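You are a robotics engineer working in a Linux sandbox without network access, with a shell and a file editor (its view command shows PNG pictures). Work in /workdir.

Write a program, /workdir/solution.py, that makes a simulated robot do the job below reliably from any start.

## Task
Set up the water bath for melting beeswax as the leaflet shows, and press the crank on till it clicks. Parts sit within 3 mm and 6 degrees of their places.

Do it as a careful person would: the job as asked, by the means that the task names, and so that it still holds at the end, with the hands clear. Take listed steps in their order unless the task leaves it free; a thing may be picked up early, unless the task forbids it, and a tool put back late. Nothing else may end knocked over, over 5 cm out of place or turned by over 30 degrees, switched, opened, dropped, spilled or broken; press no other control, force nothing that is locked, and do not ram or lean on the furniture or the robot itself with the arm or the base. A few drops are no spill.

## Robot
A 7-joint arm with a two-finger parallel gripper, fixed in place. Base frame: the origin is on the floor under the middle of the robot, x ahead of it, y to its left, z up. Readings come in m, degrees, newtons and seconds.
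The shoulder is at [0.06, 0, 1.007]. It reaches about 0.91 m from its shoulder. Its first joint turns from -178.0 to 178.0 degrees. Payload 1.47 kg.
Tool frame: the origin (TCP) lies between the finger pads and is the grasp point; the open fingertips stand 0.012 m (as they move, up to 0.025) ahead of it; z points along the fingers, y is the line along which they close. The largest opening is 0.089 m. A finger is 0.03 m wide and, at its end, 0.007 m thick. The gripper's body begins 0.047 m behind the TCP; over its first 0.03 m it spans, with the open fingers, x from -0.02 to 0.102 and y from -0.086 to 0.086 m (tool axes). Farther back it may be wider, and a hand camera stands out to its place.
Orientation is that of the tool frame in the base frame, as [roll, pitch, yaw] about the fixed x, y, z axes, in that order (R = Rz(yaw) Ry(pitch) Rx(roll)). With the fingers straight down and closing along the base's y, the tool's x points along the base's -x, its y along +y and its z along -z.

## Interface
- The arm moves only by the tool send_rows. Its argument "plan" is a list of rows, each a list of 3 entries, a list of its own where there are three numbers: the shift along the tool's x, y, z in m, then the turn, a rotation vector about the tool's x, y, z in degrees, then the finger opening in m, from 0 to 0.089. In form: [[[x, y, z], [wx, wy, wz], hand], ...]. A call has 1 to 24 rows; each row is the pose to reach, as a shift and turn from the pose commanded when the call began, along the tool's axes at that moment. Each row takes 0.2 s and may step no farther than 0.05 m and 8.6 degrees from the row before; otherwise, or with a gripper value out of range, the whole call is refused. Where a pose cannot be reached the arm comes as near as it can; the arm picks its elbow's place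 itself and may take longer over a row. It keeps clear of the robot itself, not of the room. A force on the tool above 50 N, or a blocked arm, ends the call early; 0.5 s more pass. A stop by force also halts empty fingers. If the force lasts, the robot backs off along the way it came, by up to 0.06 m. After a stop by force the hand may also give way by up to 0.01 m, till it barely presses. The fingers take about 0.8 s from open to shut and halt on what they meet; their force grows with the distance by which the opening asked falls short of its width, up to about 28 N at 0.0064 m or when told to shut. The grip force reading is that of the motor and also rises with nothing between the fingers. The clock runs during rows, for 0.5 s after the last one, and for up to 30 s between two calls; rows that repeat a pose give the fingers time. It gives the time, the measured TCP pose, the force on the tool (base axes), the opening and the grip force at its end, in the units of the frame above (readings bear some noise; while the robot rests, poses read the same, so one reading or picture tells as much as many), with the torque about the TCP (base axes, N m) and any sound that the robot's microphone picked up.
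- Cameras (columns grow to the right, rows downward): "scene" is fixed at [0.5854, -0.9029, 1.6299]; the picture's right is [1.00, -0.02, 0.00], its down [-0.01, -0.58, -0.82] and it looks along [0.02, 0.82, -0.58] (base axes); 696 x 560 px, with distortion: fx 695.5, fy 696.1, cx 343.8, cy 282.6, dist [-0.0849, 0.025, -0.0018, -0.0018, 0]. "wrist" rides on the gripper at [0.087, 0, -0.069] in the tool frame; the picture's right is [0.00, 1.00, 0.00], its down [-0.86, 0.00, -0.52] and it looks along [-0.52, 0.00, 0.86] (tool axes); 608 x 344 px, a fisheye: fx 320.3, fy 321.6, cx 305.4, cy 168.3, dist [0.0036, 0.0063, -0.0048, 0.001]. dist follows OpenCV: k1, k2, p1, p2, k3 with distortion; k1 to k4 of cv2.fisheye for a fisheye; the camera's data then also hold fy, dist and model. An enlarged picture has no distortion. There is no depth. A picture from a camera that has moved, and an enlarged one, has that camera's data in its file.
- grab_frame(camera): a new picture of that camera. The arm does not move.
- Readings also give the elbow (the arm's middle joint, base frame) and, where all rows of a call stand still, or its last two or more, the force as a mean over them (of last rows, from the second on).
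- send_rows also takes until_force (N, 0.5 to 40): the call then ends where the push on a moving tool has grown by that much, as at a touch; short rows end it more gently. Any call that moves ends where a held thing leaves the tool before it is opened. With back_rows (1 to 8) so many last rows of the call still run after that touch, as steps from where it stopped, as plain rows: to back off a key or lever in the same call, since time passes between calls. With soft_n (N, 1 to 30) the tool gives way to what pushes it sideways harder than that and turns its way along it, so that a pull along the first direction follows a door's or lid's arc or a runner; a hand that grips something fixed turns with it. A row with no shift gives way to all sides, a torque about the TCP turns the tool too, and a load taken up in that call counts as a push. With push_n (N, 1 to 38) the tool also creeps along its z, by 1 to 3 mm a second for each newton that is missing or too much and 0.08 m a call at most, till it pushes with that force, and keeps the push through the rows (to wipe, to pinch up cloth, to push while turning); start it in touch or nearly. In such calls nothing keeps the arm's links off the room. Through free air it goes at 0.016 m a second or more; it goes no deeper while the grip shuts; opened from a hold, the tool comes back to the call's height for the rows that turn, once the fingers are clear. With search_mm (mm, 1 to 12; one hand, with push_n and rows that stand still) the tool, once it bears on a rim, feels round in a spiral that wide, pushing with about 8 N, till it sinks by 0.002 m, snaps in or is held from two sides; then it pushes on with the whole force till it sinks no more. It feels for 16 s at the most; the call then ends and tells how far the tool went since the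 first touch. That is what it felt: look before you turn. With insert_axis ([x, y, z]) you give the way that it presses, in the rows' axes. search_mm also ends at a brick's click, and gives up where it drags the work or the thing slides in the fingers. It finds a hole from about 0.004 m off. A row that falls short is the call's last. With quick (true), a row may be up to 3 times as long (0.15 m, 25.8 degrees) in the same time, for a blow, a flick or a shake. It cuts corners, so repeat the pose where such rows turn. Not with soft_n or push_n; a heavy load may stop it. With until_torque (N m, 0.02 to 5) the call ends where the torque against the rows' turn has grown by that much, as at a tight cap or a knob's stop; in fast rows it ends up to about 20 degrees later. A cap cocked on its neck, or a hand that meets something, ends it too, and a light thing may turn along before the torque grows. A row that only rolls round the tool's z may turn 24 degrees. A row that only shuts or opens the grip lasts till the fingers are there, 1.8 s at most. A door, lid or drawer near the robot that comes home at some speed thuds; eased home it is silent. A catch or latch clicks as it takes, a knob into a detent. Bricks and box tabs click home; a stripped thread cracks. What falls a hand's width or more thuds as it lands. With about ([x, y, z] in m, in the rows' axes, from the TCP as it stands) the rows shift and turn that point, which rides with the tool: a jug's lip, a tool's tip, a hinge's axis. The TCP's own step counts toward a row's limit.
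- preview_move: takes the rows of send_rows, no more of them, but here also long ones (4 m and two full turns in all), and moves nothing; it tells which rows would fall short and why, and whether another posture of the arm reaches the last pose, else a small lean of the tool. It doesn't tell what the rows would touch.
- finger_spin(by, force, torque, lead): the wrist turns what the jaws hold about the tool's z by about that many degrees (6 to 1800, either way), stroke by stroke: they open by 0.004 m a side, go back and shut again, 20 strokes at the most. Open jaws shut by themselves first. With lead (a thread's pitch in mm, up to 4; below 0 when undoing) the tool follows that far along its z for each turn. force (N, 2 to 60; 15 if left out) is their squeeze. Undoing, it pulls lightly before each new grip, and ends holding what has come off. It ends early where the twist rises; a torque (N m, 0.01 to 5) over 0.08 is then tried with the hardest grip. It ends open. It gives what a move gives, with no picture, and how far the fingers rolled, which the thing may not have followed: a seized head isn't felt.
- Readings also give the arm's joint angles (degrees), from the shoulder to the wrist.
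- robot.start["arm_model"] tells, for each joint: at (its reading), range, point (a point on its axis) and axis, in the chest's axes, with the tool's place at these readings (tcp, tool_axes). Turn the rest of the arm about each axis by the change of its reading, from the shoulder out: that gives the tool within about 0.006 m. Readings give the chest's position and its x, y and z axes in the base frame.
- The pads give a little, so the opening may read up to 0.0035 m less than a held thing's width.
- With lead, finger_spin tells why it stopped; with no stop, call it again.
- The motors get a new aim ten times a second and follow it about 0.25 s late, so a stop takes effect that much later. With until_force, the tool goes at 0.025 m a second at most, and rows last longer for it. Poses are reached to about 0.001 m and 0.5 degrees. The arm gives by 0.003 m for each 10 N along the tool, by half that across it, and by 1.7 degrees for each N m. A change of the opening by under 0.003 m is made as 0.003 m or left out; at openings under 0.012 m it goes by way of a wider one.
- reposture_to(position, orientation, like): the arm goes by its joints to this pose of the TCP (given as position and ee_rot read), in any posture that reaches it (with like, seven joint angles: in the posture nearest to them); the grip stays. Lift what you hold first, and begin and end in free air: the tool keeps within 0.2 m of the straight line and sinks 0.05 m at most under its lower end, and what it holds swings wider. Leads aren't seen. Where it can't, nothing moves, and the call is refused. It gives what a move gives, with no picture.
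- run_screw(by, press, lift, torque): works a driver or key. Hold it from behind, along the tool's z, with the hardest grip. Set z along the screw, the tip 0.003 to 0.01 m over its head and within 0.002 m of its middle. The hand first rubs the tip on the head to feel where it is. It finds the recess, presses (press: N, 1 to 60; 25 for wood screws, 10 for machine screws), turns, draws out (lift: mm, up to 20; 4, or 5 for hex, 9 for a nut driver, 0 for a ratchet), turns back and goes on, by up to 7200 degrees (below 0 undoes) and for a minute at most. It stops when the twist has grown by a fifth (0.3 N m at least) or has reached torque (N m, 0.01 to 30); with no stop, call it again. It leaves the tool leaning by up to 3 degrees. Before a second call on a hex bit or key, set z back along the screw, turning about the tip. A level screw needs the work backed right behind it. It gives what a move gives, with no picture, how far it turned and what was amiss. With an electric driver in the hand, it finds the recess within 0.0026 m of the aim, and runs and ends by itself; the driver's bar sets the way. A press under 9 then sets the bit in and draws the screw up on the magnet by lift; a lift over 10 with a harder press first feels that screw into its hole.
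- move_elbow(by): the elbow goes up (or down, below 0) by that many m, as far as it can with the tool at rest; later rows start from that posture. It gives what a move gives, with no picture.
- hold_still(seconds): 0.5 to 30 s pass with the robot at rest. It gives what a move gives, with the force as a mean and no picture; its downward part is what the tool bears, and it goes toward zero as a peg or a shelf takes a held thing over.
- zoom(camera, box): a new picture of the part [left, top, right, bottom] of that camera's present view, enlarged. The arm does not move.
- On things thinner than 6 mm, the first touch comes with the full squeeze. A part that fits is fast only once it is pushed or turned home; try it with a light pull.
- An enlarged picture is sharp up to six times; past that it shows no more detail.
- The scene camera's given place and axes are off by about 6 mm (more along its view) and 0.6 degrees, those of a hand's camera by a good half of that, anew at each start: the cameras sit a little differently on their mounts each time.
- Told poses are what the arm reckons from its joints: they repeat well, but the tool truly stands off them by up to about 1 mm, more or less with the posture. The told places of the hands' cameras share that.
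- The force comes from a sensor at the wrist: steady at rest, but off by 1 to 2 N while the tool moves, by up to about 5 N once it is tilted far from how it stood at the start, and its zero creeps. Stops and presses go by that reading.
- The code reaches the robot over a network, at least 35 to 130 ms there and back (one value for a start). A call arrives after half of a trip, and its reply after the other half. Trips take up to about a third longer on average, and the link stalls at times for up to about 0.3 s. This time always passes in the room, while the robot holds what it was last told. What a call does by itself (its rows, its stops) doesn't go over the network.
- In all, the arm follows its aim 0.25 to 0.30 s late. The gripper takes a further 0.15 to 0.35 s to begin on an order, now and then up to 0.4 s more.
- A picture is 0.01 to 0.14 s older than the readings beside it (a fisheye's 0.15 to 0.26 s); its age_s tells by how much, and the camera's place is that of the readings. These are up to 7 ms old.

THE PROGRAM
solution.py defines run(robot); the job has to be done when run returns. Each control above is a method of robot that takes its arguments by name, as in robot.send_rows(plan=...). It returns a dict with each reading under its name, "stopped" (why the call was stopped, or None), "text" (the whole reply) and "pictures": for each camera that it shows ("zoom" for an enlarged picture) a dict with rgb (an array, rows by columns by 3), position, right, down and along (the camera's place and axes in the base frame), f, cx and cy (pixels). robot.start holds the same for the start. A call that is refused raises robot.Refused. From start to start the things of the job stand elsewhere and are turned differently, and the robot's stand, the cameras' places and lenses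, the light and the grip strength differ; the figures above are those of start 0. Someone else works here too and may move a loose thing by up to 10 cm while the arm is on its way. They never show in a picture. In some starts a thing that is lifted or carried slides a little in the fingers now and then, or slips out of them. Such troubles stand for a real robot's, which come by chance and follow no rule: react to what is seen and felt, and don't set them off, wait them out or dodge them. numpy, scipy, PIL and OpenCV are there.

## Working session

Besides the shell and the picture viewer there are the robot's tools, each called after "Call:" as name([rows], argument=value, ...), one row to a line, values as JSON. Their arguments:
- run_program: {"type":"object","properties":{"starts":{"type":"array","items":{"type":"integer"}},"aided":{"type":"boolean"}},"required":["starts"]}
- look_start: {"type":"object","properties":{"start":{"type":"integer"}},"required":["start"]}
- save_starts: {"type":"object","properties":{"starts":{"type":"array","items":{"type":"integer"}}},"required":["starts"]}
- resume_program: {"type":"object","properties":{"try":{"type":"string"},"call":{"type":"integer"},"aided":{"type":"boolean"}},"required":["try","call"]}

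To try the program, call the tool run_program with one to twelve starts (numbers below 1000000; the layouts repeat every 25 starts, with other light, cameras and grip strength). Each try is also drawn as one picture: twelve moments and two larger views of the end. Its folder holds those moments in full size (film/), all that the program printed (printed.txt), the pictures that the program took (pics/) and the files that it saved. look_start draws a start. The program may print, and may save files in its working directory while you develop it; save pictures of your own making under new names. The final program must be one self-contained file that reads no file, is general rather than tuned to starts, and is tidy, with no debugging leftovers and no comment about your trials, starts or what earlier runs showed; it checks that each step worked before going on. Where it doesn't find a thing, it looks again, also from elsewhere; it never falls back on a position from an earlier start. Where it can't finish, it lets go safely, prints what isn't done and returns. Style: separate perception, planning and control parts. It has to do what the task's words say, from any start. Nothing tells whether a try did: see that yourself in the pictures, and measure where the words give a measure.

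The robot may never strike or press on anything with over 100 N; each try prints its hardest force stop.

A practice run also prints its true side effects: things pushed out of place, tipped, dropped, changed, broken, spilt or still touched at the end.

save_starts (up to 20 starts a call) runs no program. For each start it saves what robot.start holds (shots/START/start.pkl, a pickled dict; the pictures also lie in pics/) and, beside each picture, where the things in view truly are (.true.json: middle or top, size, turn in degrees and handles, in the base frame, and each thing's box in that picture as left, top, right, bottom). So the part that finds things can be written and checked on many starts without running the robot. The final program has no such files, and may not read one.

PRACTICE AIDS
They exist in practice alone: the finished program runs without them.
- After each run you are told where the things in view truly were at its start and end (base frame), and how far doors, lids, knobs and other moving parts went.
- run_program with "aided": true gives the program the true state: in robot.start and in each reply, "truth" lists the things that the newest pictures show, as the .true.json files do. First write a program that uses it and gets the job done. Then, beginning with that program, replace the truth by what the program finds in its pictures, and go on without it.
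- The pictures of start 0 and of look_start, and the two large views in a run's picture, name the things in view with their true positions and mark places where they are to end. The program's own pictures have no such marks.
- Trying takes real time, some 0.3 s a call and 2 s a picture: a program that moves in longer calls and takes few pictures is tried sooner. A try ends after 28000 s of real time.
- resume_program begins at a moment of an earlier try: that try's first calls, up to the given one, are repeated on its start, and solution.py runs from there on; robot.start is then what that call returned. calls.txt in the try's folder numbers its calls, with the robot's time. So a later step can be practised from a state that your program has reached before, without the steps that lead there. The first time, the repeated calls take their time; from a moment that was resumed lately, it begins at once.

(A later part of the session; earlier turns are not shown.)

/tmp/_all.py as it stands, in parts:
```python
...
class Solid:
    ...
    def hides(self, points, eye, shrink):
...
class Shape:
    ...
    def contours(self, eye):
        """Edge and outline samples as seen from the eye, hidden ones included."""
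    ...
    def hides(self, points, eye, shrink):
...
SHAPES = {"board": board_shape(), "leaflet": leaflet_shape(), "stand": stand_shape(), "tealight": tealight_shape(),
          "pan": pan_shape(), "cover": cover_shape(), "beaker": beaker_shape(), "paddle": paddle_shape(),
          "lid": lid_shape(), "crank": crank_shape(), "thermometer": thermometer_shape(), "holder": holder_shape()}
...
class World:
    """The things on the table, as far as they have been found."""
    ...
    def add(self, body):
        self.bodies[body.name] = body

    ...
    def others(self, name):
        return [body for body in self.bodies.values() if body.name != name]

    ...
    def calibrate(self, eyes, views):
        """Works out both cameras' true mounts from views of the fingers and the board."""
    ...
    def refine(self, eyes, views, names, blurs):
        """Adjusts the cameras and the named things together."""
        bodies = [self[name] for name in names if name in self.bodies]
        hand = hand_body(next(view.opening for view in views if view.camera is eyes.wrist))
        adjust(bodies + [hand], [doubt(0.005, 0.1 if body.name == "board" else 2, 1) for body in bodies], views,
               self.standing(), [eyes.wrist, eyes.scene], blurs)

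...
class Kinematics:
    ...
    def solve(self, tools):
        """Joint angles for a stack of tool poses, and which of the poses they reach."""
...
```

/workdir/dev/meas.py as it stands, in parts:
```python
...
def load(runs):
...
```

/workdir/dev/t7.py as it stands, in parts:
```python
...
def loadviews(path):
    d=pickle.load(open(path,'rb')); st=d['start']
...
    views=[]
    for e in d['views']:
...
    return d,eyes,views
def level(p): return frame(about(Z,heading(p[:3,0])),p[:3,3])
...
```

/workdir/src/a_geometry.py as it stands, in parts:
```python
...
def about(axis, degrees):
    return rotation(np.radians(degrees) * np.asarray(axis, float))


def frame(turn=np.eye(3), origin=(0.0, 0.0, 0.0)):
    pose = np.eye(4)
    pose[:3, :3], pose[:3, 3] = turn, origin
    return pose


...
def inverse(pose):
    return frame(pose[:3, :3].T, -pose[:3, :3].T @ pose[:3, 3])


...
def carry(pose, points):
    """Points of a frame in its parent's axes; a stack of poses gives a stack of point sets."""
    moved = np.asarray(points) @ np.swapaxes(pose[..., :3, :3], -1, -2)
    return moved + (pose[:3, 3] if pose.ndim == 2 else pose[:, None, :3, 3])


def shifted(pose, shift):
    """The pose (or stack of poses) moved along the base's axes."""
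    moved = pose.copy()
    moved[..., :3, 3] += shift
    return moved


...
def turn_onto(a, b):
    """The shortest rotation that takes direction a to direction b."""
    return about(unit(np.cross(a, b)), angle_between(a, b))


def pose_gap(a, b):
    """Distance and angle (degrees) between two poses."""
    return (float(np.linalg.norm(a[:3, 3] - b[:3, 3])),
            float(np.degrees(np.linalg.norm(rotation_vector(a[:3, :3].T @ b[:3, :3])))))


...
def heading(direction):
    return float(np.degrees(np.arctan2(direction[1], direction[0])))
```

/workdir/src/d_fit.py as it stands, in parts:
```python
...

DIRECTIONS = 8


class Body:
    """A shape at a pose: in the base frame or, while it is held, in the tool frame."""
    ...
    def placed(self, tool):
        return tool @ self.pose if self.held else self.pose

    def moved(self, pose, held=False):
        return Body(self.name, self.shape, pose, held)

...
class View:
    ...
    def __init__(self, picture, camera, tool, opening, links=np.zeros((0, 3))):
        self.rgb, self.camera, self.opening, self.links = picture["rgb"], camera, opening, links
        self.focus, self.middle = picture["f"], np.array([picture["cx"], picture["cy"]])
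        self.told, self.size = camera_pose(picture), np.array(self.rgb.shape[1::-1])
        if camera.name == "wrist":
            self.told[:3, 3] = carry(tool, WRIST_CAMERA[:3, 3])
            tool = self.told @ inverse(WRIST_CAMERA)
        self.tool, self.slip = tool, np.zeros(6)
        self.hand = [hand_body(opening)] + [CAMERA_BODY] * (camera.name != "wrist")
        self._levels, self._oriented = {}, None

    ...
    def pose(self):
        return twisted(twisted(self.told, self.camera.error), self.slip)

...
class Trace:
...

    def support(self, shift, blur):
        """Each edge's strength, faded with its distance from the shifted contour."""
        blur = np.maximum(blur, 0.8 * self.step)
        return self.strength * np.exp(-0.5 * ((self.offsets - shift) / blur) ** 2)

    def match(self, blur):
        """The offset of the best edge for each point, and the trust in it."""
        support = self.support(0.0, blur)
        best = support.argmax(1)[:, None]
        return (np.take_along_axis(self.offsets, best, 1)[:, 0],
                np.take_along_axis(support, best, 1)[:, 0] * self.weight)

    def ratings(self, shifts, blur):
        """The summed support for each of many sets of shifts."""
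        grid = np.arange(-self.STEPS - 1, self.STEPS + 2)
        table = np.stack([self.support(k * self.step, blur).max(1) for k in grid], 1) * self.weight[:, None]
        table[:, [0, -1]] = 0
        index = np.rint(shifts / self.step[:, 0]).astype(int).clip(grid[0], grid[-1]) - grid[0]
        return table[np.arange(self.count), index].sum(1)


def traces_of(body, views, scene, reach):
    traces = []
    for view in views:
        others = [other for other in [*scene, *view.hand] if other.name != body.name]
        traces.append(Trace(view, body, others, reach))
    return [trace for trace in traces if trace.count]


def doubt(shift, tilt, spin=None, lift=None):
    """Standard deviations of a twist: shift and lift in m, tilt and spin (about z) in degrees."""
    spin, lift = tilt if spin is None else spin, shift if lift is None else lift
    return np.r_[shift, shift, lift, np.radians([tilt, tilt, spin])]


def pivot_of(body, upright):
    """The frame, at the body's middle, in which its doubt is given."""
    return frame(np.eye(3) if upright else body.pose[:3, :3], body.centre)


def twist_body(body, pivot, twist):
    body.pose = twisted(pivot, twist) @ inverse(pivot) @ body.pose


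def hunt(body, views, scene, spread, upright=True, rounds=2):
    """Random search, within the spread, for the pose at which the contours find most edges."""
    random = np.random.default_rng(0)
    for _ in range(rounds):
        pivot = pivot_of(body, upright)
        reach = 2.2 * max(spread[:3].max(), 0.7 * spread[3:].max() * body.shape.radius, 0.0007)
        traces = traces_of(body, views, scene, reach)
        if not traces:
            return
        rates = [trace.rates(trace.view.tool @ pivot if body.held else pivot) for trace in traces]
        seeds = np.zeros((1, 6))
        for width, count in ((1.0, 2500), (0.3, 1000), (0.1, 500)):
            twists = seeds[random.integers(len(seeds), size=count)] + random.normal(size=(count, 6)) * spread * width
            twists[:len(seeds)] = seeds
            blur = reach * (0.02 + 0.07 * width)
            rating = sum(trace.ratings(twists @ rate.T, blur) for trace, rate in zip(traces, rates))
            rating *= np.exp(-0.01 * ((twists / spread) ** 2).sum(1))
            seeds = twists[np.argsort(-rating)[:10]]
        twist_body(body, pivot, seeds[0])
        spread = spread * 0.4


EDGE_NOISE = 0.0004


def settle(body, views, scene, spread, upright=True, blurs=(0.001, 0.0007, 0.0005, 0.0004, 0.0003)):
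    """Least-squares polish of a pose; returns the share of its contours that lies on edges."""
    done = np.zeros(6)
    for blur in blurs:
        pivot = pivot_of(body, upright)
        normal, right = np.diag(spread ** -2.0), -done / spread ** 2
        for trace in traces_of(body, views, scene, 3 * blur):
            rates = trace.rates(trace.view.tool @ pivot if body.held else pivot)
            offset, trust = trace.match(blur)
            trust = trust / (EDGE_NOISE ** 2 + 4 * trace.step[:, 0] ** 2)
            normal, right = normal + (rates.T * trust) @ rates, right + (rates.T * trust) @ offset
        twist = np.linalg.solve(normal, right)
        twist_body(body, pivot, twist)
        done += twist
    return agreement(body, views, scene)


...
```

```bash
cd /workdir && cat src/i_arm.py dev/survey_only.py dev/lib.py dev/t7.py dev/t9.py; ls runs; ls /tmp/world*.pkl
```

```text
# ======================================================================
# Control: moving the arm and taking pictures
# ======================================================================

class Trouble(Exception):
    """A step went wrong; it may be tried again."""


class Arm:
    """Moves the tool along poses in the base frame and keeps the newest readings."""

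    def __init__(self, robot):
        self.robot, self.reading, self.opening = robot, robot.start, OPEN

    @property
    def tool(self):
        turn = Rotation.from_euler("xyz", self.reading["ee_rot"], degrees=True).as_matrix()
        return frame(turn, self.reading["position"])

    @property
    def width(self):
        return self.reading["gripper_width"]

    def send(self, poses, **options):
        """One call of rows; returns whether it ran to its end."""
        steps = inverse(self.tool) @ np.asarray(poses)
        turns = np.degrees(rotation_vector(steps[:, :3, :3]))
        plan = [[shift.tolist(), turn.tolist(), float(self.opening)] for shift, turn in zip(steps[:, :3, 3], turns)]
        self.reading = self.robot.send_rows(plan=plan, **options)
        return not self.reading["stopped"] and "out of reach" not in self.reading["text"]

    def follow(self, path, step=0.035, degrees=7.5, **options):
        """Goes along the path; returns whether its end was reached."""
        path = list(path)
        poses = paced(np.array([self.tool] + path), step, degrees)
        for chunk in np.array_split(poses, -(-len(poses) // 24)):
            if not self.send(chunk, **options):
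                return False
        return True

    def set_opening(self, opening):
        self.opening = float(np.clip(opening, 0, OPEN))
        self.send([self.tool] * 2)

    def rest(self, seconds=0.7):
        self.reading = self.robot.hold_still(seconds=seconds)

    def reposture(self, tool, angles):
        orientation = Rotation.from_matrix(tool[:3, :3]).as_euler("xyz", degrees=True)
        self.reading = self.robot.reposture_to(position=tool[:3, 3].tolist(), orientation=orientation.tolist(),
                                               like=np.degrees(angles).tolist())


class Eyes:
    """Takes enlarged pictures of places in the base frame."""

    def __init__(self, arm, kinematics):
        self.arm, self.kinematics, pictures = arm, kinematics, arm.robot.start["pictures"]
        self.wrist = Camera("wrist", pictures["wrist"], doubt(0.004, 0.4), doubt(0.0003, 0.03))
        self.scene = Camera("scene", pictures["scene"], doubt(0.008, 0.7), doubt(0.0007, 0.01))
        self.scene_pose = camera_pose(pictures["scene"])

    def look(self, camera, centre=None, radius=0.0):
        """A view of the ball round the centre, or of all that the camera sees; None if it is out of sight."""
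        box = np.r_[0, 0, camera.size]
        if centre is not None:
            pose = twisted(self.arm.tool @ WRIST_CAMERA if camera is self.wrist else self.scene_pose, camera.error)
            local = carry(inverse(pose), centre)
            rim = camera.pixels(local + radius * np.array([X, -X, Y, -Y]))
            box = np.r_[rim.min(0), rim.max(0)].clip(0, np.tile(camera.size, 2))
            if local[2] < 0.03 or (box[2:] - box[:2]).min() < 16:
                return None
        picture = self.arm.robot.zoom(camera=camera.name, box=[int(edge) for edge in box])["pictures"]["zoom"]
        links = self.kinematics.links(np.radians([self.arm.reading["joint angles"]]))[0]
        return View(picture, camera, self.arm.tool, self.arm.width, links if camera is self.scene else links[:0])
import pickle
class W0:
    def __init__(s): s.bodies={}; s.table=TABLE_HEIGHT
    def standing(s,without=()): return [b for b in s.bodies.values() if b.name not in without]
def run(robot):
    arm=Arm(robot); kin=Kinematics(robot.start); eyes=Eyes(arm,kin); w=W0(); router=Router(kin,w)
    log=[]
    def keep(v):
        if v is not None: log.append(v)
        return v
    v=keep(eyes.look(eyes.scene)); board=find_board(v)
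    w.bodies['board']=board
    w.bodies['leaflet']=Body('leaflet',SHAPES['leaflet'],board.pose@frame(origin=(0,0.18,0)))
    w.bodies['clutter']=Body('clutter',Shape([block((-400,400),(-220,220),(0,130))]),board.pose)
    stations=[(0.23,-0.1,(0.3,0.1),-40),(0.23,0.07,(-0.1,0.3),20),(0,0.06,(0.25,0.25),70),(0,-0.11,(-0.3,0.0),0),(-0.23,-0.1,(0.1,-0.1),-70),(-0.23,0.07,(-0.25,0.25),-10)]
    for i,(x,y,lean,roll) in enumerate(stations):
        target=carry(board.pose,[x,y,0.02])
        tool=router.viewpoint(target,0.34,board.pose[:3,:3]@[*lean,-1],roll)
        if i==0:
            first=shifted(tool,0.06*Z+0.1*unit((kin.shoulder-tool[:3,3])*[1,1,0]))
            arm.reposture(first,kin.solve(first[None])[0][0])
        path=router.route(arm.tool,tool,probe_for(OPEN))
        ok=arm.follow(path[1:]); arm.rest()
        q=np.round(arm.reading['joint angles']); t0=arm.reading['t']; T0=arm.tool
        if abs(q[2])>25:
            arm.reading=robot.move_elbow(by=0.3); arm.rest()
            if robot.start['position'][0]>0.42: print('elbow',q,np.round(arm.reading['joint angles']),round(arm.reading['t']-t0,1),pose_gap(T0,arm.tool))
        if not ok: print(i,ok,len(path),arm.reading['t'],np.round(arm.reading['joint angles']),np.round(np.degrees(kin.solve(tool[None])[0][0])),np.round(pose_gap(arm.tool,tool),4))
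        keep(eyes.look(eyes.wrist,target,0.19))
        if i in (0,3): keep(eyes.look(eyes.wrist,arm.tool[:3,3],0.06))
        for tx in {0:(-0.24,0),4:(0.24,),5:(0,)}.get(i,()):
            keep(eyes.look(eyes.scene,carry(board.pose,[tx,-0.01,0.03]),0.23))
    for v in log: v._levels={}; v._oriented=None
    pickle.dump(dict(views=[dict(v.__dict__,camera=v.camera.name) for v in log],start=robot.start,board=board.pose),open('data.pkl','wb'))
import sys,pickle,glob,time
src=''.join(open(f).read() for f in sorted(glob.glob('/workdir/src/*.py')))
open('/tmp/_all.py','w').write(src)
exec(compile(src,'/tmp/_all.py','exec'))
np.set_printoptions(precision=4,suppress=True,linewidth=160)
def overlay(view,bodies,scene,zoom=1.0,gamma=0.7,reach=0.0015):
    im=(255*(view.rgb/255.)**gamma).astype(np.uint8)
    im=cv2.resize(im,None,fx=zoom,fy=zoom,interpolation=cv2.INTER_CUBIC if zoom>1 else cv2.INTER_AREA)
    for b in bodies:
        for t in traces_of(b,[view],scene,reach):
            o,tr=t.match(0.0005)
            for p,w in zip(t.pixels,tr/t.weight):
                cv2.circle(im,tuple(np.rint(((p+0.5)*zoom-0.5)*8).astype(int)),9,(0,255,0) if w>0.4 else (255,0,255),-1,cv2.LINE_AA,3)
    return im
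def mont(ims,cols,path,size=None):
    if size: ims=[cv2.resize(i,None,fx=size/max(i.shape[:2]),fy=size/max(i.shape[:2]),interpolation=cv2.INTER_AREA) for i in ims]
    h=max(i.shape[0] for i in ims); w=max(i.shape[1] for i in ims)
    rows=-(-len(ims)//cols); M=np.zeros((rows*h,cols*w,3),np.uint8)
    for k,i in enumerate(ims): M[(k//cols)*h:(k//cols)*h+i.shape[0],(k%cols)*w:(k%cols)*w+i.shape[1]]=i
    cv2.imwrite(path,M[...,::-1])
NAMES={'warmer stand':'stand','unlit tea light':'tealight','oblong water pan':'pan','red pan cover':'cover','melting beaker':'beaker','stirring paddle':'paddle','beaker lid':'lid','dial thermometer':'thermometer','stirring crank':'crank','holder':'holder','thermometer holder':'holder','beige prep board':'board','water bath leaflet':'leaflet'}
exec(open('/workdir/dev/lib.py').read())
import json,types
def truth(s):
    t={}
    for f in glob.glob(f'/workdir/shots/{s%25}/pics/*.true.json')+glob.glob(f'/workdir/shots/{s%25+25}/pics/*.true.json'):
        t.update({NAMES.get(x['name']):x for x in json.load(open(f))['things']})
    return t
def loadviews(path):
    d=pickle.load(open(path,'rb')); st=d['start']
    eyes=types.SimpleNamespace(wrist=Camera('wrist',st['pictures']['wrist'],doubt(0.004,0.4),doubt(0.0003,0.03)),scene=Camera('scene',st['pictures']['scene'],doubt(0.008,0.7),doubt(0.0007,0.01)))
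    views=[]
    for e in d['views']:
        v=View.__new__(View); v.__dict__.update(e); v.camera=getattr(eyes,e['camera']); v._levels={}; v._oriented=None; v.hand=[hand_body(v.opening)]+[CAMERA_BODY]*(e['camera']!='wrist'); views.append(v)
    return d,eyes,views
def level(p): return frame(about(Z,heading(p[:3,0])),p[:3,3])
def do(s,path,show=False,verbose=False):
    d,eyes,views=loadviews(path); tr=truth(s); DBG.clear()
    w=World(); w.add(Body('board',SHAPES['board'],level(d['board'])))
    views=views[1:]
    t0=time.time(); w.calibrate(eyes,views); t1=time.time()
    e0=eyes.wrist.error.copy()
    lf=Body('leaflet',SHAPES['leaflet'],w['board'].pose@frame(origin=(0,0.1935,0))); w.add(lf)
    out=[]
    for n in ('stand','cover','tealight','lid','pan','paddle','crank','holder','beaker','thermometer'):
        t2=time.time(); b=w.find(n,views)
        if b is None: out.append(f'{n[:5]}:MISSING'); continue
        w.add(b)
        if n=='lid':
            w.refine(eyes,views,['stand','cover','lid','tealight'],[0.0015,0.001,0.0007,0.0005,0.0004,0.0004]); w.level_board(w['stand'].pose[2,3])
    for n,b in w.bodies.items():
        if n in tr and n not in('leaflet','board'): out.append(f"{n[:5]}:{np.linalg.norm(b.centre-tr[n]['centre'])*1000:.1f}/{abs(angle_between(b.pose[:3,2],Z)-tr[n]['tilt']):.0f}/{agreement(b,views,w.others(n)):.2f}")
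    print(s,'%.0f+%.0fs'%(t1-t0,time.time()-t1),' '.join(out),'tab %.4f'%w.table,((eyes.wrist.error-e0)*1000).round(1),flush=True)
    if verbose:
        for x in DBG: print('   ',x)
    if show: mont([overlay(v,w.standing(),w.standing()) for v in views],4,'/workdir/pics/a.png',500)
    return w,eyes,views
if __name__=='__main__':
    ss=[int(a) for a in sys.argv[1:]]
    for s in ss: do(s,sorted(glob.glob(f'/workdir/runs/0[01][089]_start{s}/data.pkl'))[-1],len(ss)==1,len(ss)==1)
import sys
ARGS=sys.argv[1:]
__name__='m'
exec(open('/workdir/dev/t7.py').read())
import os
def world_of(s):
    f=f'/tmp/world{s}.pkl'
    path=sorted(glob.glob(f'/workdir/runs/00[89]_start{s}/data.pkl'))[-1]
    if not os.path.exists(f):
        w,_,_=do(s,path); pickle.dump({n:b.pose for n,b in w.bodies.items()},open(f,'wb'))
    w=World()
    for n,p in pickle.load(open(f,'rb')).items():
        if tilt(p)<5 and n not in('board','leaflet'): p=frame(about(Z,heading(p[:3,0])),[*p[:2,3],0.75])
        w.add(Body(n,SHAPES[n],p))
    w.level_board(0.75)
    return w,Kinematics(pickle.load(open(f'/workdir/shots/{s}/start.pkl','rb')))
for s in map(int,ARGS):
    w,kin=world_of(s); P=Planner(kin,w); out=[]
    for n,seat in SEATS.items():
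        if n not in w.bodies: continue
        t0=time.time(); b=w[n]; tag=''
        if n=='thermometer': w['crank'].pose=spun(w['crank'].pose,90)
        plan=P.transfer(b,w.goals(n),seat.depth*MM,seat.lean)
        if plan is None:
            g,c=P.parking(n,-Z if n!='thermometer' else X); p2=P.transfer(b,g,0,60,c)
            if p2 is None: out.append(f'{n[:5]}:FAIL'); b.pose=w.goals(n)[0]; continue
            tag='park(%.0f,w%.0f,%.1f)'%(lean_of(p2.pose@p2.grip),p2.width*1000,DBG[-1][0]); b.pose=p2.goal
            plan=P.transfer(b,w.goals(n),seat.depth*MM,seat.lean)
            if plan is None: out.append(f'{n[:5]}:{tag}FAIL2'); b.pose=w.goals(n)[0]; continue
        t1=time.time()
        w.add(b.moved(inverse(plan.grip),True))
        r=P.router.route(shifted(plan.pose@plan.grip,LIFT*Z),shifted(plan.goal@plan.grip,(seat.depth*MM+LIFT)*Z),probe_for(plan.width,w[n]))
        w.add(b.moved(plan.goal))
        out.append(f"{n[:5]}:{tag}{lean_of(plan.pose@plan.grip):.0f}/{lean_of(plan.goal@plan.grip):.0f},w{plan.width*1000:.0f},c{DBG[-1][0]:.1f}+{DBG[-1][1]:.1f}{'' if r is not None else ' NOROUTE'},{t1-t0:.0f}+{time.time()-t1:.0f}s")
    print(s,' '.join(out),flush=True)
002_start0
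004_start0
005_start0
006_start0
007_start0
007_start9
008_start0
009_start1
009_start10
009_start11
009_start12
009_start2
009_start3
009_start4
009_start5
009_start6
009_start7
009_start8
009_start9
/tmp/world0.pkl
/tmp/world1.pkl
/tmp/world10.pkl
/tmp/world11.pkl
/tmp/world12.pkl
/tmp/world2.pkl
/tmp/world3.pkl
/tmp/world4.pkl
/tmp/world5.pkl
/tmp/world6.pkl
/tmp/world7.pkl
/tmp/world8.pkl
/tmp/world9.pkl
```

View /workdir/start0/pics/000_scene.png

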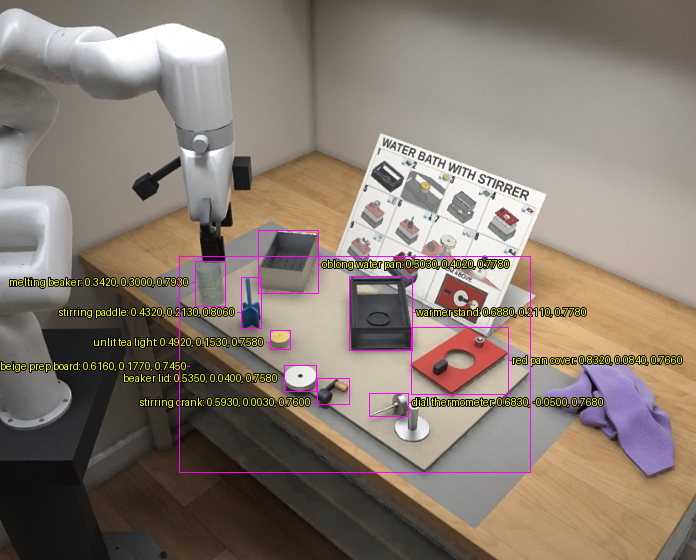

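```bash
cd /workdir && ls -la pics | head -60; ls runs/002_start0 runs/004_start0 runs/005_start0 runs/006_start0 | head -80; cat shots/0/pics/*scene*.true.json | python3 -c "
import json,sys
d=json.load(sys.stdin)
for t in d['things']: print(t)
print([k for k in d if k!='things'])"
```

```text
total 12504
drwxr-xr-x 2 agent agent    4096 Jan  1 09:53 .
drwxr-xr-x 9 agent agent    4096 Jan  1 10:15 ..
-rw-r--r-- 1 agent agent 1834733 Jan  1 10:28 a.png
-rw-r--r-- 1 agent agent  840465 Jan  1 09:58 b.png
-rw-r--r-- 1 agent agent 3305428 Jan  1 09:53 c.png
-rw-r--r-- 1 agent agent 2245832 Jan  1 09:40 m0.png
-rw-r--r-- 1 agent agent 2322102 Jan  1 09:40 m1.png
-rw-r--r-- 1 agent agent 2238801 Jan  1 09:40 m2.png
runs/002_start0:
calls.txt
film
film.png
pics
printed.txt
solution.py

runs/004_start0:
calls.txt
film
film.png
pics
printed.txt
solution.py

runs/005_start0:
film
film.png
pics
printed.txt
solution.py

runs/006_start0:
calls.txt
data.pkl
film
film.png
pics
printed.txt
solution.py
{'name': 'warmer stand', 'centre': [0.688, 0.211, 0.778], 'size': [0.176, 0.116, 0.055], 'yaw': -91.0, 'tilt': 0, 'foot_top_z': [0.75, 0.805], 'box': [349, 276, 412, 350]}
{'name': 'unlit tea light', 'centre': [0.492, 0.153, 0.758], 'size': [0.038, 0.038, 0.016], 'yaw': -45.0, 'tilt': 0, 'foot_top_z': [0.75, 0.766], 'box': [270, 330, 290, 349]}
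{'name': 'oblong water pan', 'centre': [0.503, 0.402, 0.778], 'size': [0.156, 0.096, 0.055], 'yaw': -102.0, 'tilt': 0, 'foot_top_z': [0.75, 0.805], 'box': [258, 230, 318, 293]}
{'name': 'red pan cover', 'centre': [0.832, 0.084, 0.766], 'size': [0.162, 0.102, 0.032], 'yaw': 40.0, 'tilt': 0, 'foot_top_z': [0.75, 0.782], 'box': [411, 327, 508, 394]}
{'name': 'melting beaker', 'centre': [0.342, 0.3, 0.793], 'size': [0.054, 0.054, 0.085], 'yaw': -174.0, 'tilt': 0, 'foot_top_z': [0.75, 0.835], 'box': [195, 261, 225, 306]}
{'name': 'stirring paddle', 'centre': [0.432, 0.213, 0.806], 'size': [0.044, 0.044, 0.112], 'yaw': -45.0, 'tilt': 0, 'foot_top_z': [0.75, 0.862], 'box': [241, 277, 261, 328]}
{'name': 'beaker lid', 'centre': [0.535, 0.04, 0.758], 'size': [0.057, 0.057, 0.016], 'yaw': 40.0, 'tilt': 0, 'foot_top_z': [0.75, 0.766], 'box': [284, 365, 316, 391]}
{'name': 'dial thermometer', 'centre': [0.683, -0.05, 0.768], 'size': [0.035, 0.035, 0.066], 'yaw': 116.0, 'tilt': 90, 'foot_top_z': [0.75, 0.785], 'box': [369, 393, 408, 416]}
{'name': 'stirring crank', 'centre': [0.593, 0.003, 0.76], 'size': [0.058, 0.022, 0.029], 'yaw': 52.0, 'tilt': 90, 'foot_top_z': [0.746, 0.773], 'box': [317, 378, 349, 404]}
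{'name': 'beige prep board', 'centre': [0.616, 0.177, 0.745], 'size': [0.66, 0.32, 0.01], 'yaw': -45.0, 'tilt': 0, 'foot_top_z': [0.74, 0.75], 'box': [179, 256, 530, 472]}
['time_s']
```

```bash
cd /workdir && ls runs/002_start0/pics runs/004_start0/pics | head -80; python3 - <<'E'
import json,glob
for s in range(13):
    t={}
    for f in glob.glob(f'shots/{s}/pics/*.true.json')+glob.glob(f'shots/{s+25}/pics/*.true.json'):
        t.update({x['name']:x for x in json.load(open(f))['things']})
    print(s,[(n[:14],t[n]['centre'],t[n]['tilt'],t[n]['yaw']) for n in t if 'crank' in n or 'thermo' in n or 'stand' in n or 'holder' in n])
E
```

```text
runs/002_start0/pics:
000_scene.json
000_scene.png
000_wrist.json
000_wrist.png
001_zoom.json
001_zoom.png
002_zoom.json
002_zoom.png
003_zoom.json
003_zoom.png
004_zoom.json
004_zoom.png
005_zoom.json
005_zoom.png
006_zoom.json
006_zoom.png
007_zoom.json
007_zoom.png
008_zoom.json
008_zoom.png

runs/004_start0/pics:
000_scene.json
000_scene.png
000_wrist.json
000_wrist.png
003_zoom.json
003_zoom.png
004_zoom.json
004_zoom.png
005_zoom.json
005_zoom.png
006_zoom.json
006_zoom.png
007_zoom.json
007_zoom.png
008_wrist.json
008_wrist.png
014_zoom.json
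014_zoom.png
0 [('warmer stand', [0.688, 0.211, 0.778], 0, -91.0), ('dial thermomet', [0.683, -0.05, 0.768], 90, 116.0), ('stirring crank', [0.593, 0.003, 0.76], 90, 52.0)]
1 [('warmer stand', [0.722, 0.213, 0.778], 0, -45.0), ('dial thermomet', [0.857, -0.128, 0.756], 64, -79.0), ('stirring crank', [0.644, -0.012, 0.754], 90, 84.0)]
2 [('warmer stand', [0.668, -0.353, 0.778], 0, -7.0), ('dial thermomet', [0.484, -0.716, 0.768], 90, -44.0), ('stirring crank', [0.435, -0.402, 0.755], 65, 80.0)]
3 [('warmer stand', [0.663, 0.062, 0.778], 0, -139.0), ('dial thermomet', [0.681, -0.157, 0.768], 90, -124.0), ('stirring crank', [0.588, -0.092, 0.754], 91, 94.0)]
4 [('warmer stand', [0.539, -0.437, 0.778], 0, -107.0), ('dial thermomet', [0.542, -0.696, 0.768], 90, -4.0), ('stirring crank', [0.363, -0.517, 0.76], 90, -80.0), ('thermometer ho', [0.406, -0.67, 0.778], 0, -90.0)]
5 [('warmer stand', [0.502, -0.321, 0.778], 0, -163.0), ('dial thermomet', [0.478, -0.598, 0.761], 74, 144.0), ('stirring crank', [0.337, -0.445, 0.76], 90, 102.0), ('thermometer ho', [0.356, -0.57, 0.778], 0, -90.0)]
6 [('warmer stand', [0.721, 0.143, 0.778], 0, -50.0), ('dial thermomet', [0.833, -0.102, 0.768], 90, 10.0), ('stirring crank', [0.698, 0.013, 0.765], 0, -46.0)]
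7 [('warmer stand', [0.543, -0.334, 0.778], 0, 88.0), ('dial thermomet', [0.34, -0.579, 0.772], 90, 175.0), ('stirring crank', [0.421, -0.384, 0.76], 90, -50.0), ('thermometer ho', [0.356, -0.57, 0.778], 0, -90.0)]
8 [('warmer stand', [0.643, -0.376, 0.778], 0, -113.0), ('dial thermomet', [0.489, -0.576, 0.768], 90, -143.0), ('stirring crank', [0.388, -0.47, 0.754], 67, 92.0), ('thermometer ho', [0.456, -0.67, 0.778], 0, -90.0)]
9 [('warmer stand', [0.679, 0.257, 0.778], 0, -46.0), ('dial thermomet', [0.683, -0.017, 0.768], 90, -2.0), ('stirring crank', [0.684, 0.087, 0.76], 90, 35.0), ('thermometer ho', [0.747, -0.038, 0.778], 0, -46.0)]
10 [('warmer stand', [0.682, 0.262, 0.778], 0, -144.0), ('dial thermomet', [0.808, -0.107, 0.768], 90, -69.0), ('stirring crank', [0.672, 0.096, 0.76], 90, 73.0)]
11 [('warmer stand', [0.373, 0.535, 0.778], 0, 17.0), ('dial thermomet', [0.723, 0.311, 0.758], 90, 87.0), ('stirring crank', [0.491, 0.321, 0.76], 90, 0.0), ('thermometer ho', [0.67, 0.356, 0.778], 0, 0.0)]
12 [('warmer stand', [0.672, 0.288, 0.778], 0, -140.0), ('dial thermomet', [0.845, 0.002, 0.768], 90, 145.0), ('stirring crank', [0.641, 0.012, 0.761], 76, -177.0)]
```

```bash
cd /workdir && python3 - <<'E'
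import cv2,glob
for f in sorted(glob.glob('runs/002_start0/pics/*zoom.png'))+sorted(glob.glob('runs/004_start0/pics/*zoom.png')): print(f,cv2.imread(f).shape)
E
```

```text
runs/002_start0/pics/001_zoom.png (562, 696, 3)
runs/002_start0/pics/002_zoom.png (562, 696, 3)
runs/002_start0/pics/003_zoom.png (562, 696, 3)
runs/002_start0/pics/004_zoom.png (562, 696, 3)
runs/002_start0/pics/005_zoom.png (562, 696, 3)
runs/002_start0/pics/006_zoom.png (562, 696, 3)
runs/002_start0/pics/007_zoom.png (562, 696, 3)
runs/002_start0/pics/008_zoom.png (562, 696, 3)
runs/004_start0/pics/003_zoom.png (608, 608, 3)
runs/004_start0/pics/004_zoom.png (608, 608, 3)
runs/004_start0/pics/005_zoom.png (608, 608, 3)
runs/004_start0/pics/006_zoom.png (608, 608, 3)
runs/004_start0/pics/007_zoom.png (608, 608, 3)
runs/004_start0/pics/014_zoom.png (608, 608, 3)
```

View /workdir/runs/002_start0/pics/001_zoom.png

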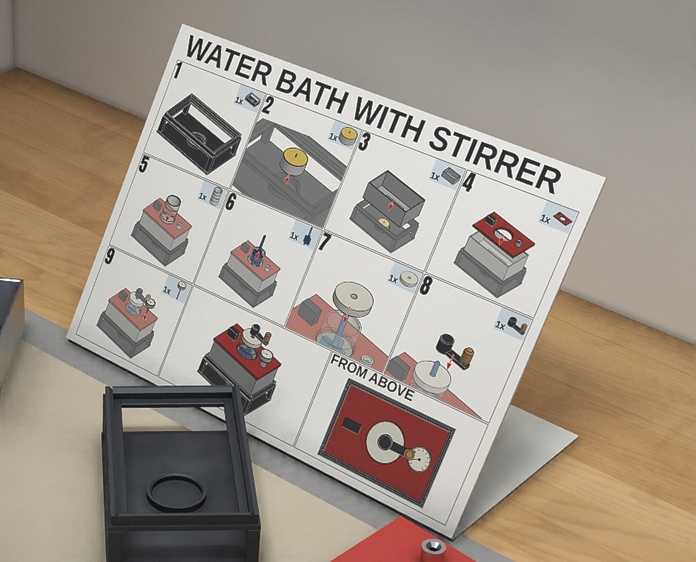

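```bash
cd /workdir && df -h . | tail -1 && cat > dev/t10.py <<'E'
import sys
ARGS=sys.argv[1:]
__name__='m'
exec(open('/workdir/dev/t7.py').read())
import collections
res=collections.defaultdict(lambda:([],[]))
rng=np.random.default_rng(0)
for s in map(int,ARGS):
    path=sorted(glob.glob(f'/workdir/runs/00[89]_start{s}/data.pkl'))[-1]
    d,eyes,views=loadviews(path)
    w=World(); w.add(Body('board',SHAPES['board'],level(d['board']))); views=views[1:]
    w.calibrate(eyes,views)
    for n,p in pickle.load(open(f'/tmp/world{s}.pkl','rb')).items():
        if n!='board': w.add(Body(n,SHAPES[n],p))
    w.refine(eyes,views,['stand','cover','lid','tealight'],[0.0015,0.001,0.0007,0.0005])
    sv=[v for v in views if v.camera is eyes.scene]
    for n,b in w.bodies.items():
        if n in('board','leaflet'): continue
        for k in range(4):
            a=rng.uniform(0,6.28); r=rng.uniform(0.01,0.08)*(k>0)
            c=b.moved(shifted(b.pose,[r*np.cos(a),r*np.sin(a),0]))
            sh=settle(c,sv,w.others(n),doubt(0.001,0.5))
            res[n][k>0].append(round(float(sh),2))
for n,(a,b) in res.items(): print(n,sorted(a),sorted(b)[-6:])
E
python3 dev/t10.py 0 1 3 4 5 6 7 8 9 10 11 12
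```

```text
/dev/vda        252G  2.0G   80G   3% /
stand [0.65, 0.67, 0.68, 0.68, 0.68, 0.69, 0.7, 0.7, 0.71, 0.71, 0.74, 0.75] [0.32, 0.32, 0.35, 0.36, 0.37, 0.44]
cover [0.68, 0.7, 0.73, 0.74, 0.74, 0.74, 0.76, 0.77, 0.78, 0.78, 0.78, 0.79] [0.22, 0.26, 0.28, 0.29, 0.3, 0.31]
tealight [0.63, 0.66, 0.66, 0.67, 0.67, 0.68, 0.68, 0.69, 0.72, 0.72, 0.74, 0.76] [0.13, 0.14, 0.14, 0.14, 0.19, 0.19]
lid [0.89, 0.89, 0.89, 0.9, 0.9, 0.91, 0.91, 0.92, 0.93, 0.93, 0.95, 0.95] [0.14, 0.16, 0.16, 0.16, 0.19, 0.2]
pan [0.55, 0.58, 0.58, 0.6, 0.62, 0.67, 0.68, 0.69, 0.71, 0.73, 0.78, 0.82] [0.24, 0.26, 0.27, 0.31, 0.4, 0.54]
paddle [0.74, 0.74, 0.79, 0.81, 0.82, 0.82, 0.83, 0.84, 0.85, 0.86, 0.88, 0.89] [0.17, 0.19, 0.19, 0.25, 0.29, 0.55]
crank [0.66, 0.7, 0.72, 0.74, 0.76, 0.77, 0.78, 0.78, 0.78, 0.79, 0.79, 0.8] [0.19, 0.21, 0.22, 0.23, 0.23, 0.27]
holder [0.71, 0.73, 0.75, 0.78, 0.79, 0.79, 0.8, 0.81, 0.83, 0.83, 0.84, 0.88] [0.15, 0.15, 0.17, 0.18, 0.22, 0.29]
beaker [0.35, 0.39, 0.42, 0.45, 0.46, 0.46, 0.47, 0.48, 0.49, 0.5, 0.56, 0.59] [0.14, 0.15, 0.18, 0.21, 0.22, 0.28]
thermometer [0.53, 0.56, 0.59, 0.64, 0.65, 0.66, 0.68, 0.68, 0.69, 0.74, 0.75, 0.83] [0.22, 0.23, 0.24, 0.27, 0.28, 0.29]
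```

```bash
cd /workdir && cp -r src /tmp/src_backup1 && python3 - <<'E'
import re
def sub(path,old,new,count=1):
    s=open(path).read(); assert old in s,(path,old); open(path,'w').write(s.replace(old,new,count))
# geometry
sub('src/a_geometry.py','''def pose_gap(a, b):''','''def levelled(pose):
    """The pose stood upright, facing the same way."""
    return frame(about(Z, heading(pose[:3, 0])), pose[:3, 3])


def unspun(pose, like):
    """The pose turned about its own z to come as near as it can to another."""
    return frame(turn_onto(like[:3, 2], pose[:3, 2]) @ like[:3, :3], pose[:3, 3])


def pose_gap(a, b):''')
# fit
sub('src/d_fit.py','''def pivot_of(body, upright):
    """The frame, at the body's middle, in which its doubt is given."""
    return frame(np.eye(3) if upright else body.pose[:3, :3], body.centre)
''','''def pivot_of(body):
    """The frame in which a body's doubt is given: at its middle or, if it is held, between the pads."""
    return frame(origin=0.012 * Z if body.held else body.centre)
''')
sub('src/d_fit.py','def hunt(body, views, scene, spread, upright=True, rounds=2):','def hunt(body, views, scene, spread, rounds=2):')
s=open('src/d_fit.py').read()
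s=s.replace('pivot_of(body, upright)','pivot_of(body)')
a=s.index('def settle(')
s=s[:a]+'''def settle(body, views, scene, spread):
    """Least-squares polish of a pose; returns its agreement."""
    done = np.zeros(6)
    for blur in FINE_BLURS:
        pivot = pivot_of(body)
        normal, right = np.diag(spread ** -2.0), -done / spread ** 2
        for trace in traces_of(body, views, scene, 3 * blur):
            normal, right = trace.accumulate(normal, right, trace.body_rates(pivot), blur)
        twist = np.linalg.solve(normal, right)
        twist_body(body, pivot, twist)
        done += twist
    return agreement(body, views, scene)


def agreement(body, views, scene, blur=0.0005):
    """The share of a body's visible contours that lies on edges of the pictures."""
    traces = traces_of(body, views, scene, 3 * blur)
    return sum(trace.match(blur)[1].sum() for trace in traces) / (sum(t.weight.sum() for t in traces) + 5.0)


def share_in_sight(body, view, scene):
    """How much of a body's contours the view shows, of those that face it."""
    eye = carry(inverse(body.placed(view.tool)), view.pose[:3, 3])
    facing = ~body.shape.hides(body.shape.contours(eye)[:, :3], eye, 0.0002)
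    return sum(trace.count for trace in traces_of(body, [view], scene, 0.001)) / max(facing.sum(), 1)


def adjust(free, known, views, scene, cameras, blurs):
    """Joint least squares for the free bodies (pairs of body and spread), the cameras' mounts and each view's slip."""
    bodies = [body for body, _ in free]
    column = {id(item): slice(6 * i, 6 * i + 6) for i, item in enumerate(bodies + cameras + views)}
    sigma = np.concatenate([spread for _, spread in free] + [camera.mount_doubt for camera in cameras]
                           + [view.camera.view_doubt for view in views])
    done = np.concatenate([np.zeros(6 * len(free))] + [c.error for c in cameras] + [view.slip for view in views])
    for blur in blurs:
        normal, right = np.diag(sigma ** -2.0), -done / sigma ** 2
        for body in bodies + known:
            for trace in traces_of(body, views, scene, 3 * blur):
                rates, view = np.zeros((trace.count, len(sigma))), trace.view
                if body in bodies:
                    rates[:, column[id(body)]] = trace.body_rates(pivot_of(body))
                if not (body.held and view.camera.name == "wrist"):
                    rates[:, column[id(view)]] = -trace.rates(view.pose)
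                if view.camera in cameras:
                    rates[:, column[id(view.camera)]] = -trace.rates(view.pose)
                normal, right = trace.accumulate(normal, right, rates, blur)
        change = np.linalg.solve(normal, right)
        done = done + change
        for body in bodies:
            twist_body(body, pivot_of(body), change[column[id(body)]])
        for camera in cameras:
            camera.error = done[column[id(camera)]]
        for view in views:
            view.slip = done[column[id(view)]]
'''
s=s.replace('''EDGE_NOISE = 0.0004


''','')
s=s.replace('''DIRECTIONS = 8
''','''DIRECTIONS = 8
EDGE_NOISE = 0.0004
FINE_BLURS = (0.001, 0.0007, 0.0005, 0.0004, 0.0003)
''')
s=s.replace('''    def support(self, shift, blur):''','''    def body_rates(self, pivot):
        """The same for a frame that is given as the body's pose is."""
        return self.rates(self.view.tool @ pivot if self.body.held else pivot)

    def support(self, shift, blur):''')
s=s.replace('''    def ratings(self, shifts, blur):''','''    def accumulate(self, normal, right, rates, blur):
        """Adds the matched edges to the normal equations of a least-squares problem."""
        offset, trust = self.match(blur)
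        weighted = rates.T * trust / (EDGE_NOISE ** 2 + 4 * self.step[:, 0] ** 2)
        return normal + weighted @ rates, right + weighted @ offset

    def ratings(self, shifts, blur):''')
s=s.replace("rates = [trace.rates(trace.view.tool @ pivot if body.held else pivot) for trace in traces]","rates = [trace.body_rates(pivot) for trace in traces]")
s=s.replace('''        if camera.name == "wrist":
            self.told[:3, 3]''','''        if camera.name == "wrist":
            self.told[:3, 3]''')
open('src/d_fit.py','w').write(s)
E
grep -n "upright" src/*.py | head; cat runs/009_start3/calls.txt | head -12; python3 - <<'E'
import json,glob
print(open(sorted(glob.glob('/workdir/runs/009_start3/pics/*zoom.json'))[1]).read()[:900])
E
```

```text
src/a_geometry.py:104:    """The pose stood upright, facing the same way."""
src/b_shape.py:60:    """A convex body of revolution about an upright axis at x; profile: (radius, z) upwards, mm."""
src/b_shape.py:94:def uprights(half_x, half_y, z0, z1, weight=1.0):
src/c_parts.py:39:    edges = [rectangle(78, 48, 55), rectangle(75, 45, 55), rectangle(78, 48, 0.2, 0.3), uprights(78, 48, 0, 55, 0.6)]
src/c_parts.py:126:# Where the pads may pinch a part: along an upright line at (x, y) from low to high, closing along
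1 0.1 s zoom
2 6.8 s reposture_to
3 8.6 s send_rows
4 9.9 s hold_still
5 10.0 s zoom
6 10.1 s zoom
7 10.2 s zoom
8 10.2 s zoom
9 13.6 s send_rows
10 14.8 s hold_still
11 14.9 s zoom
12 17.6 s send_rows
{"position": [0.6262, -0.0859, 1.0899], "right": [-0.7473, -0.651, -0.1328], "down": [-0.6457, 0.7587, -0.0864], "along": [0.157, 0.0212, -0.9874], "f": 485.8, "cx": 302.4, "cy": 345.8, "age_s": 0.222}
```

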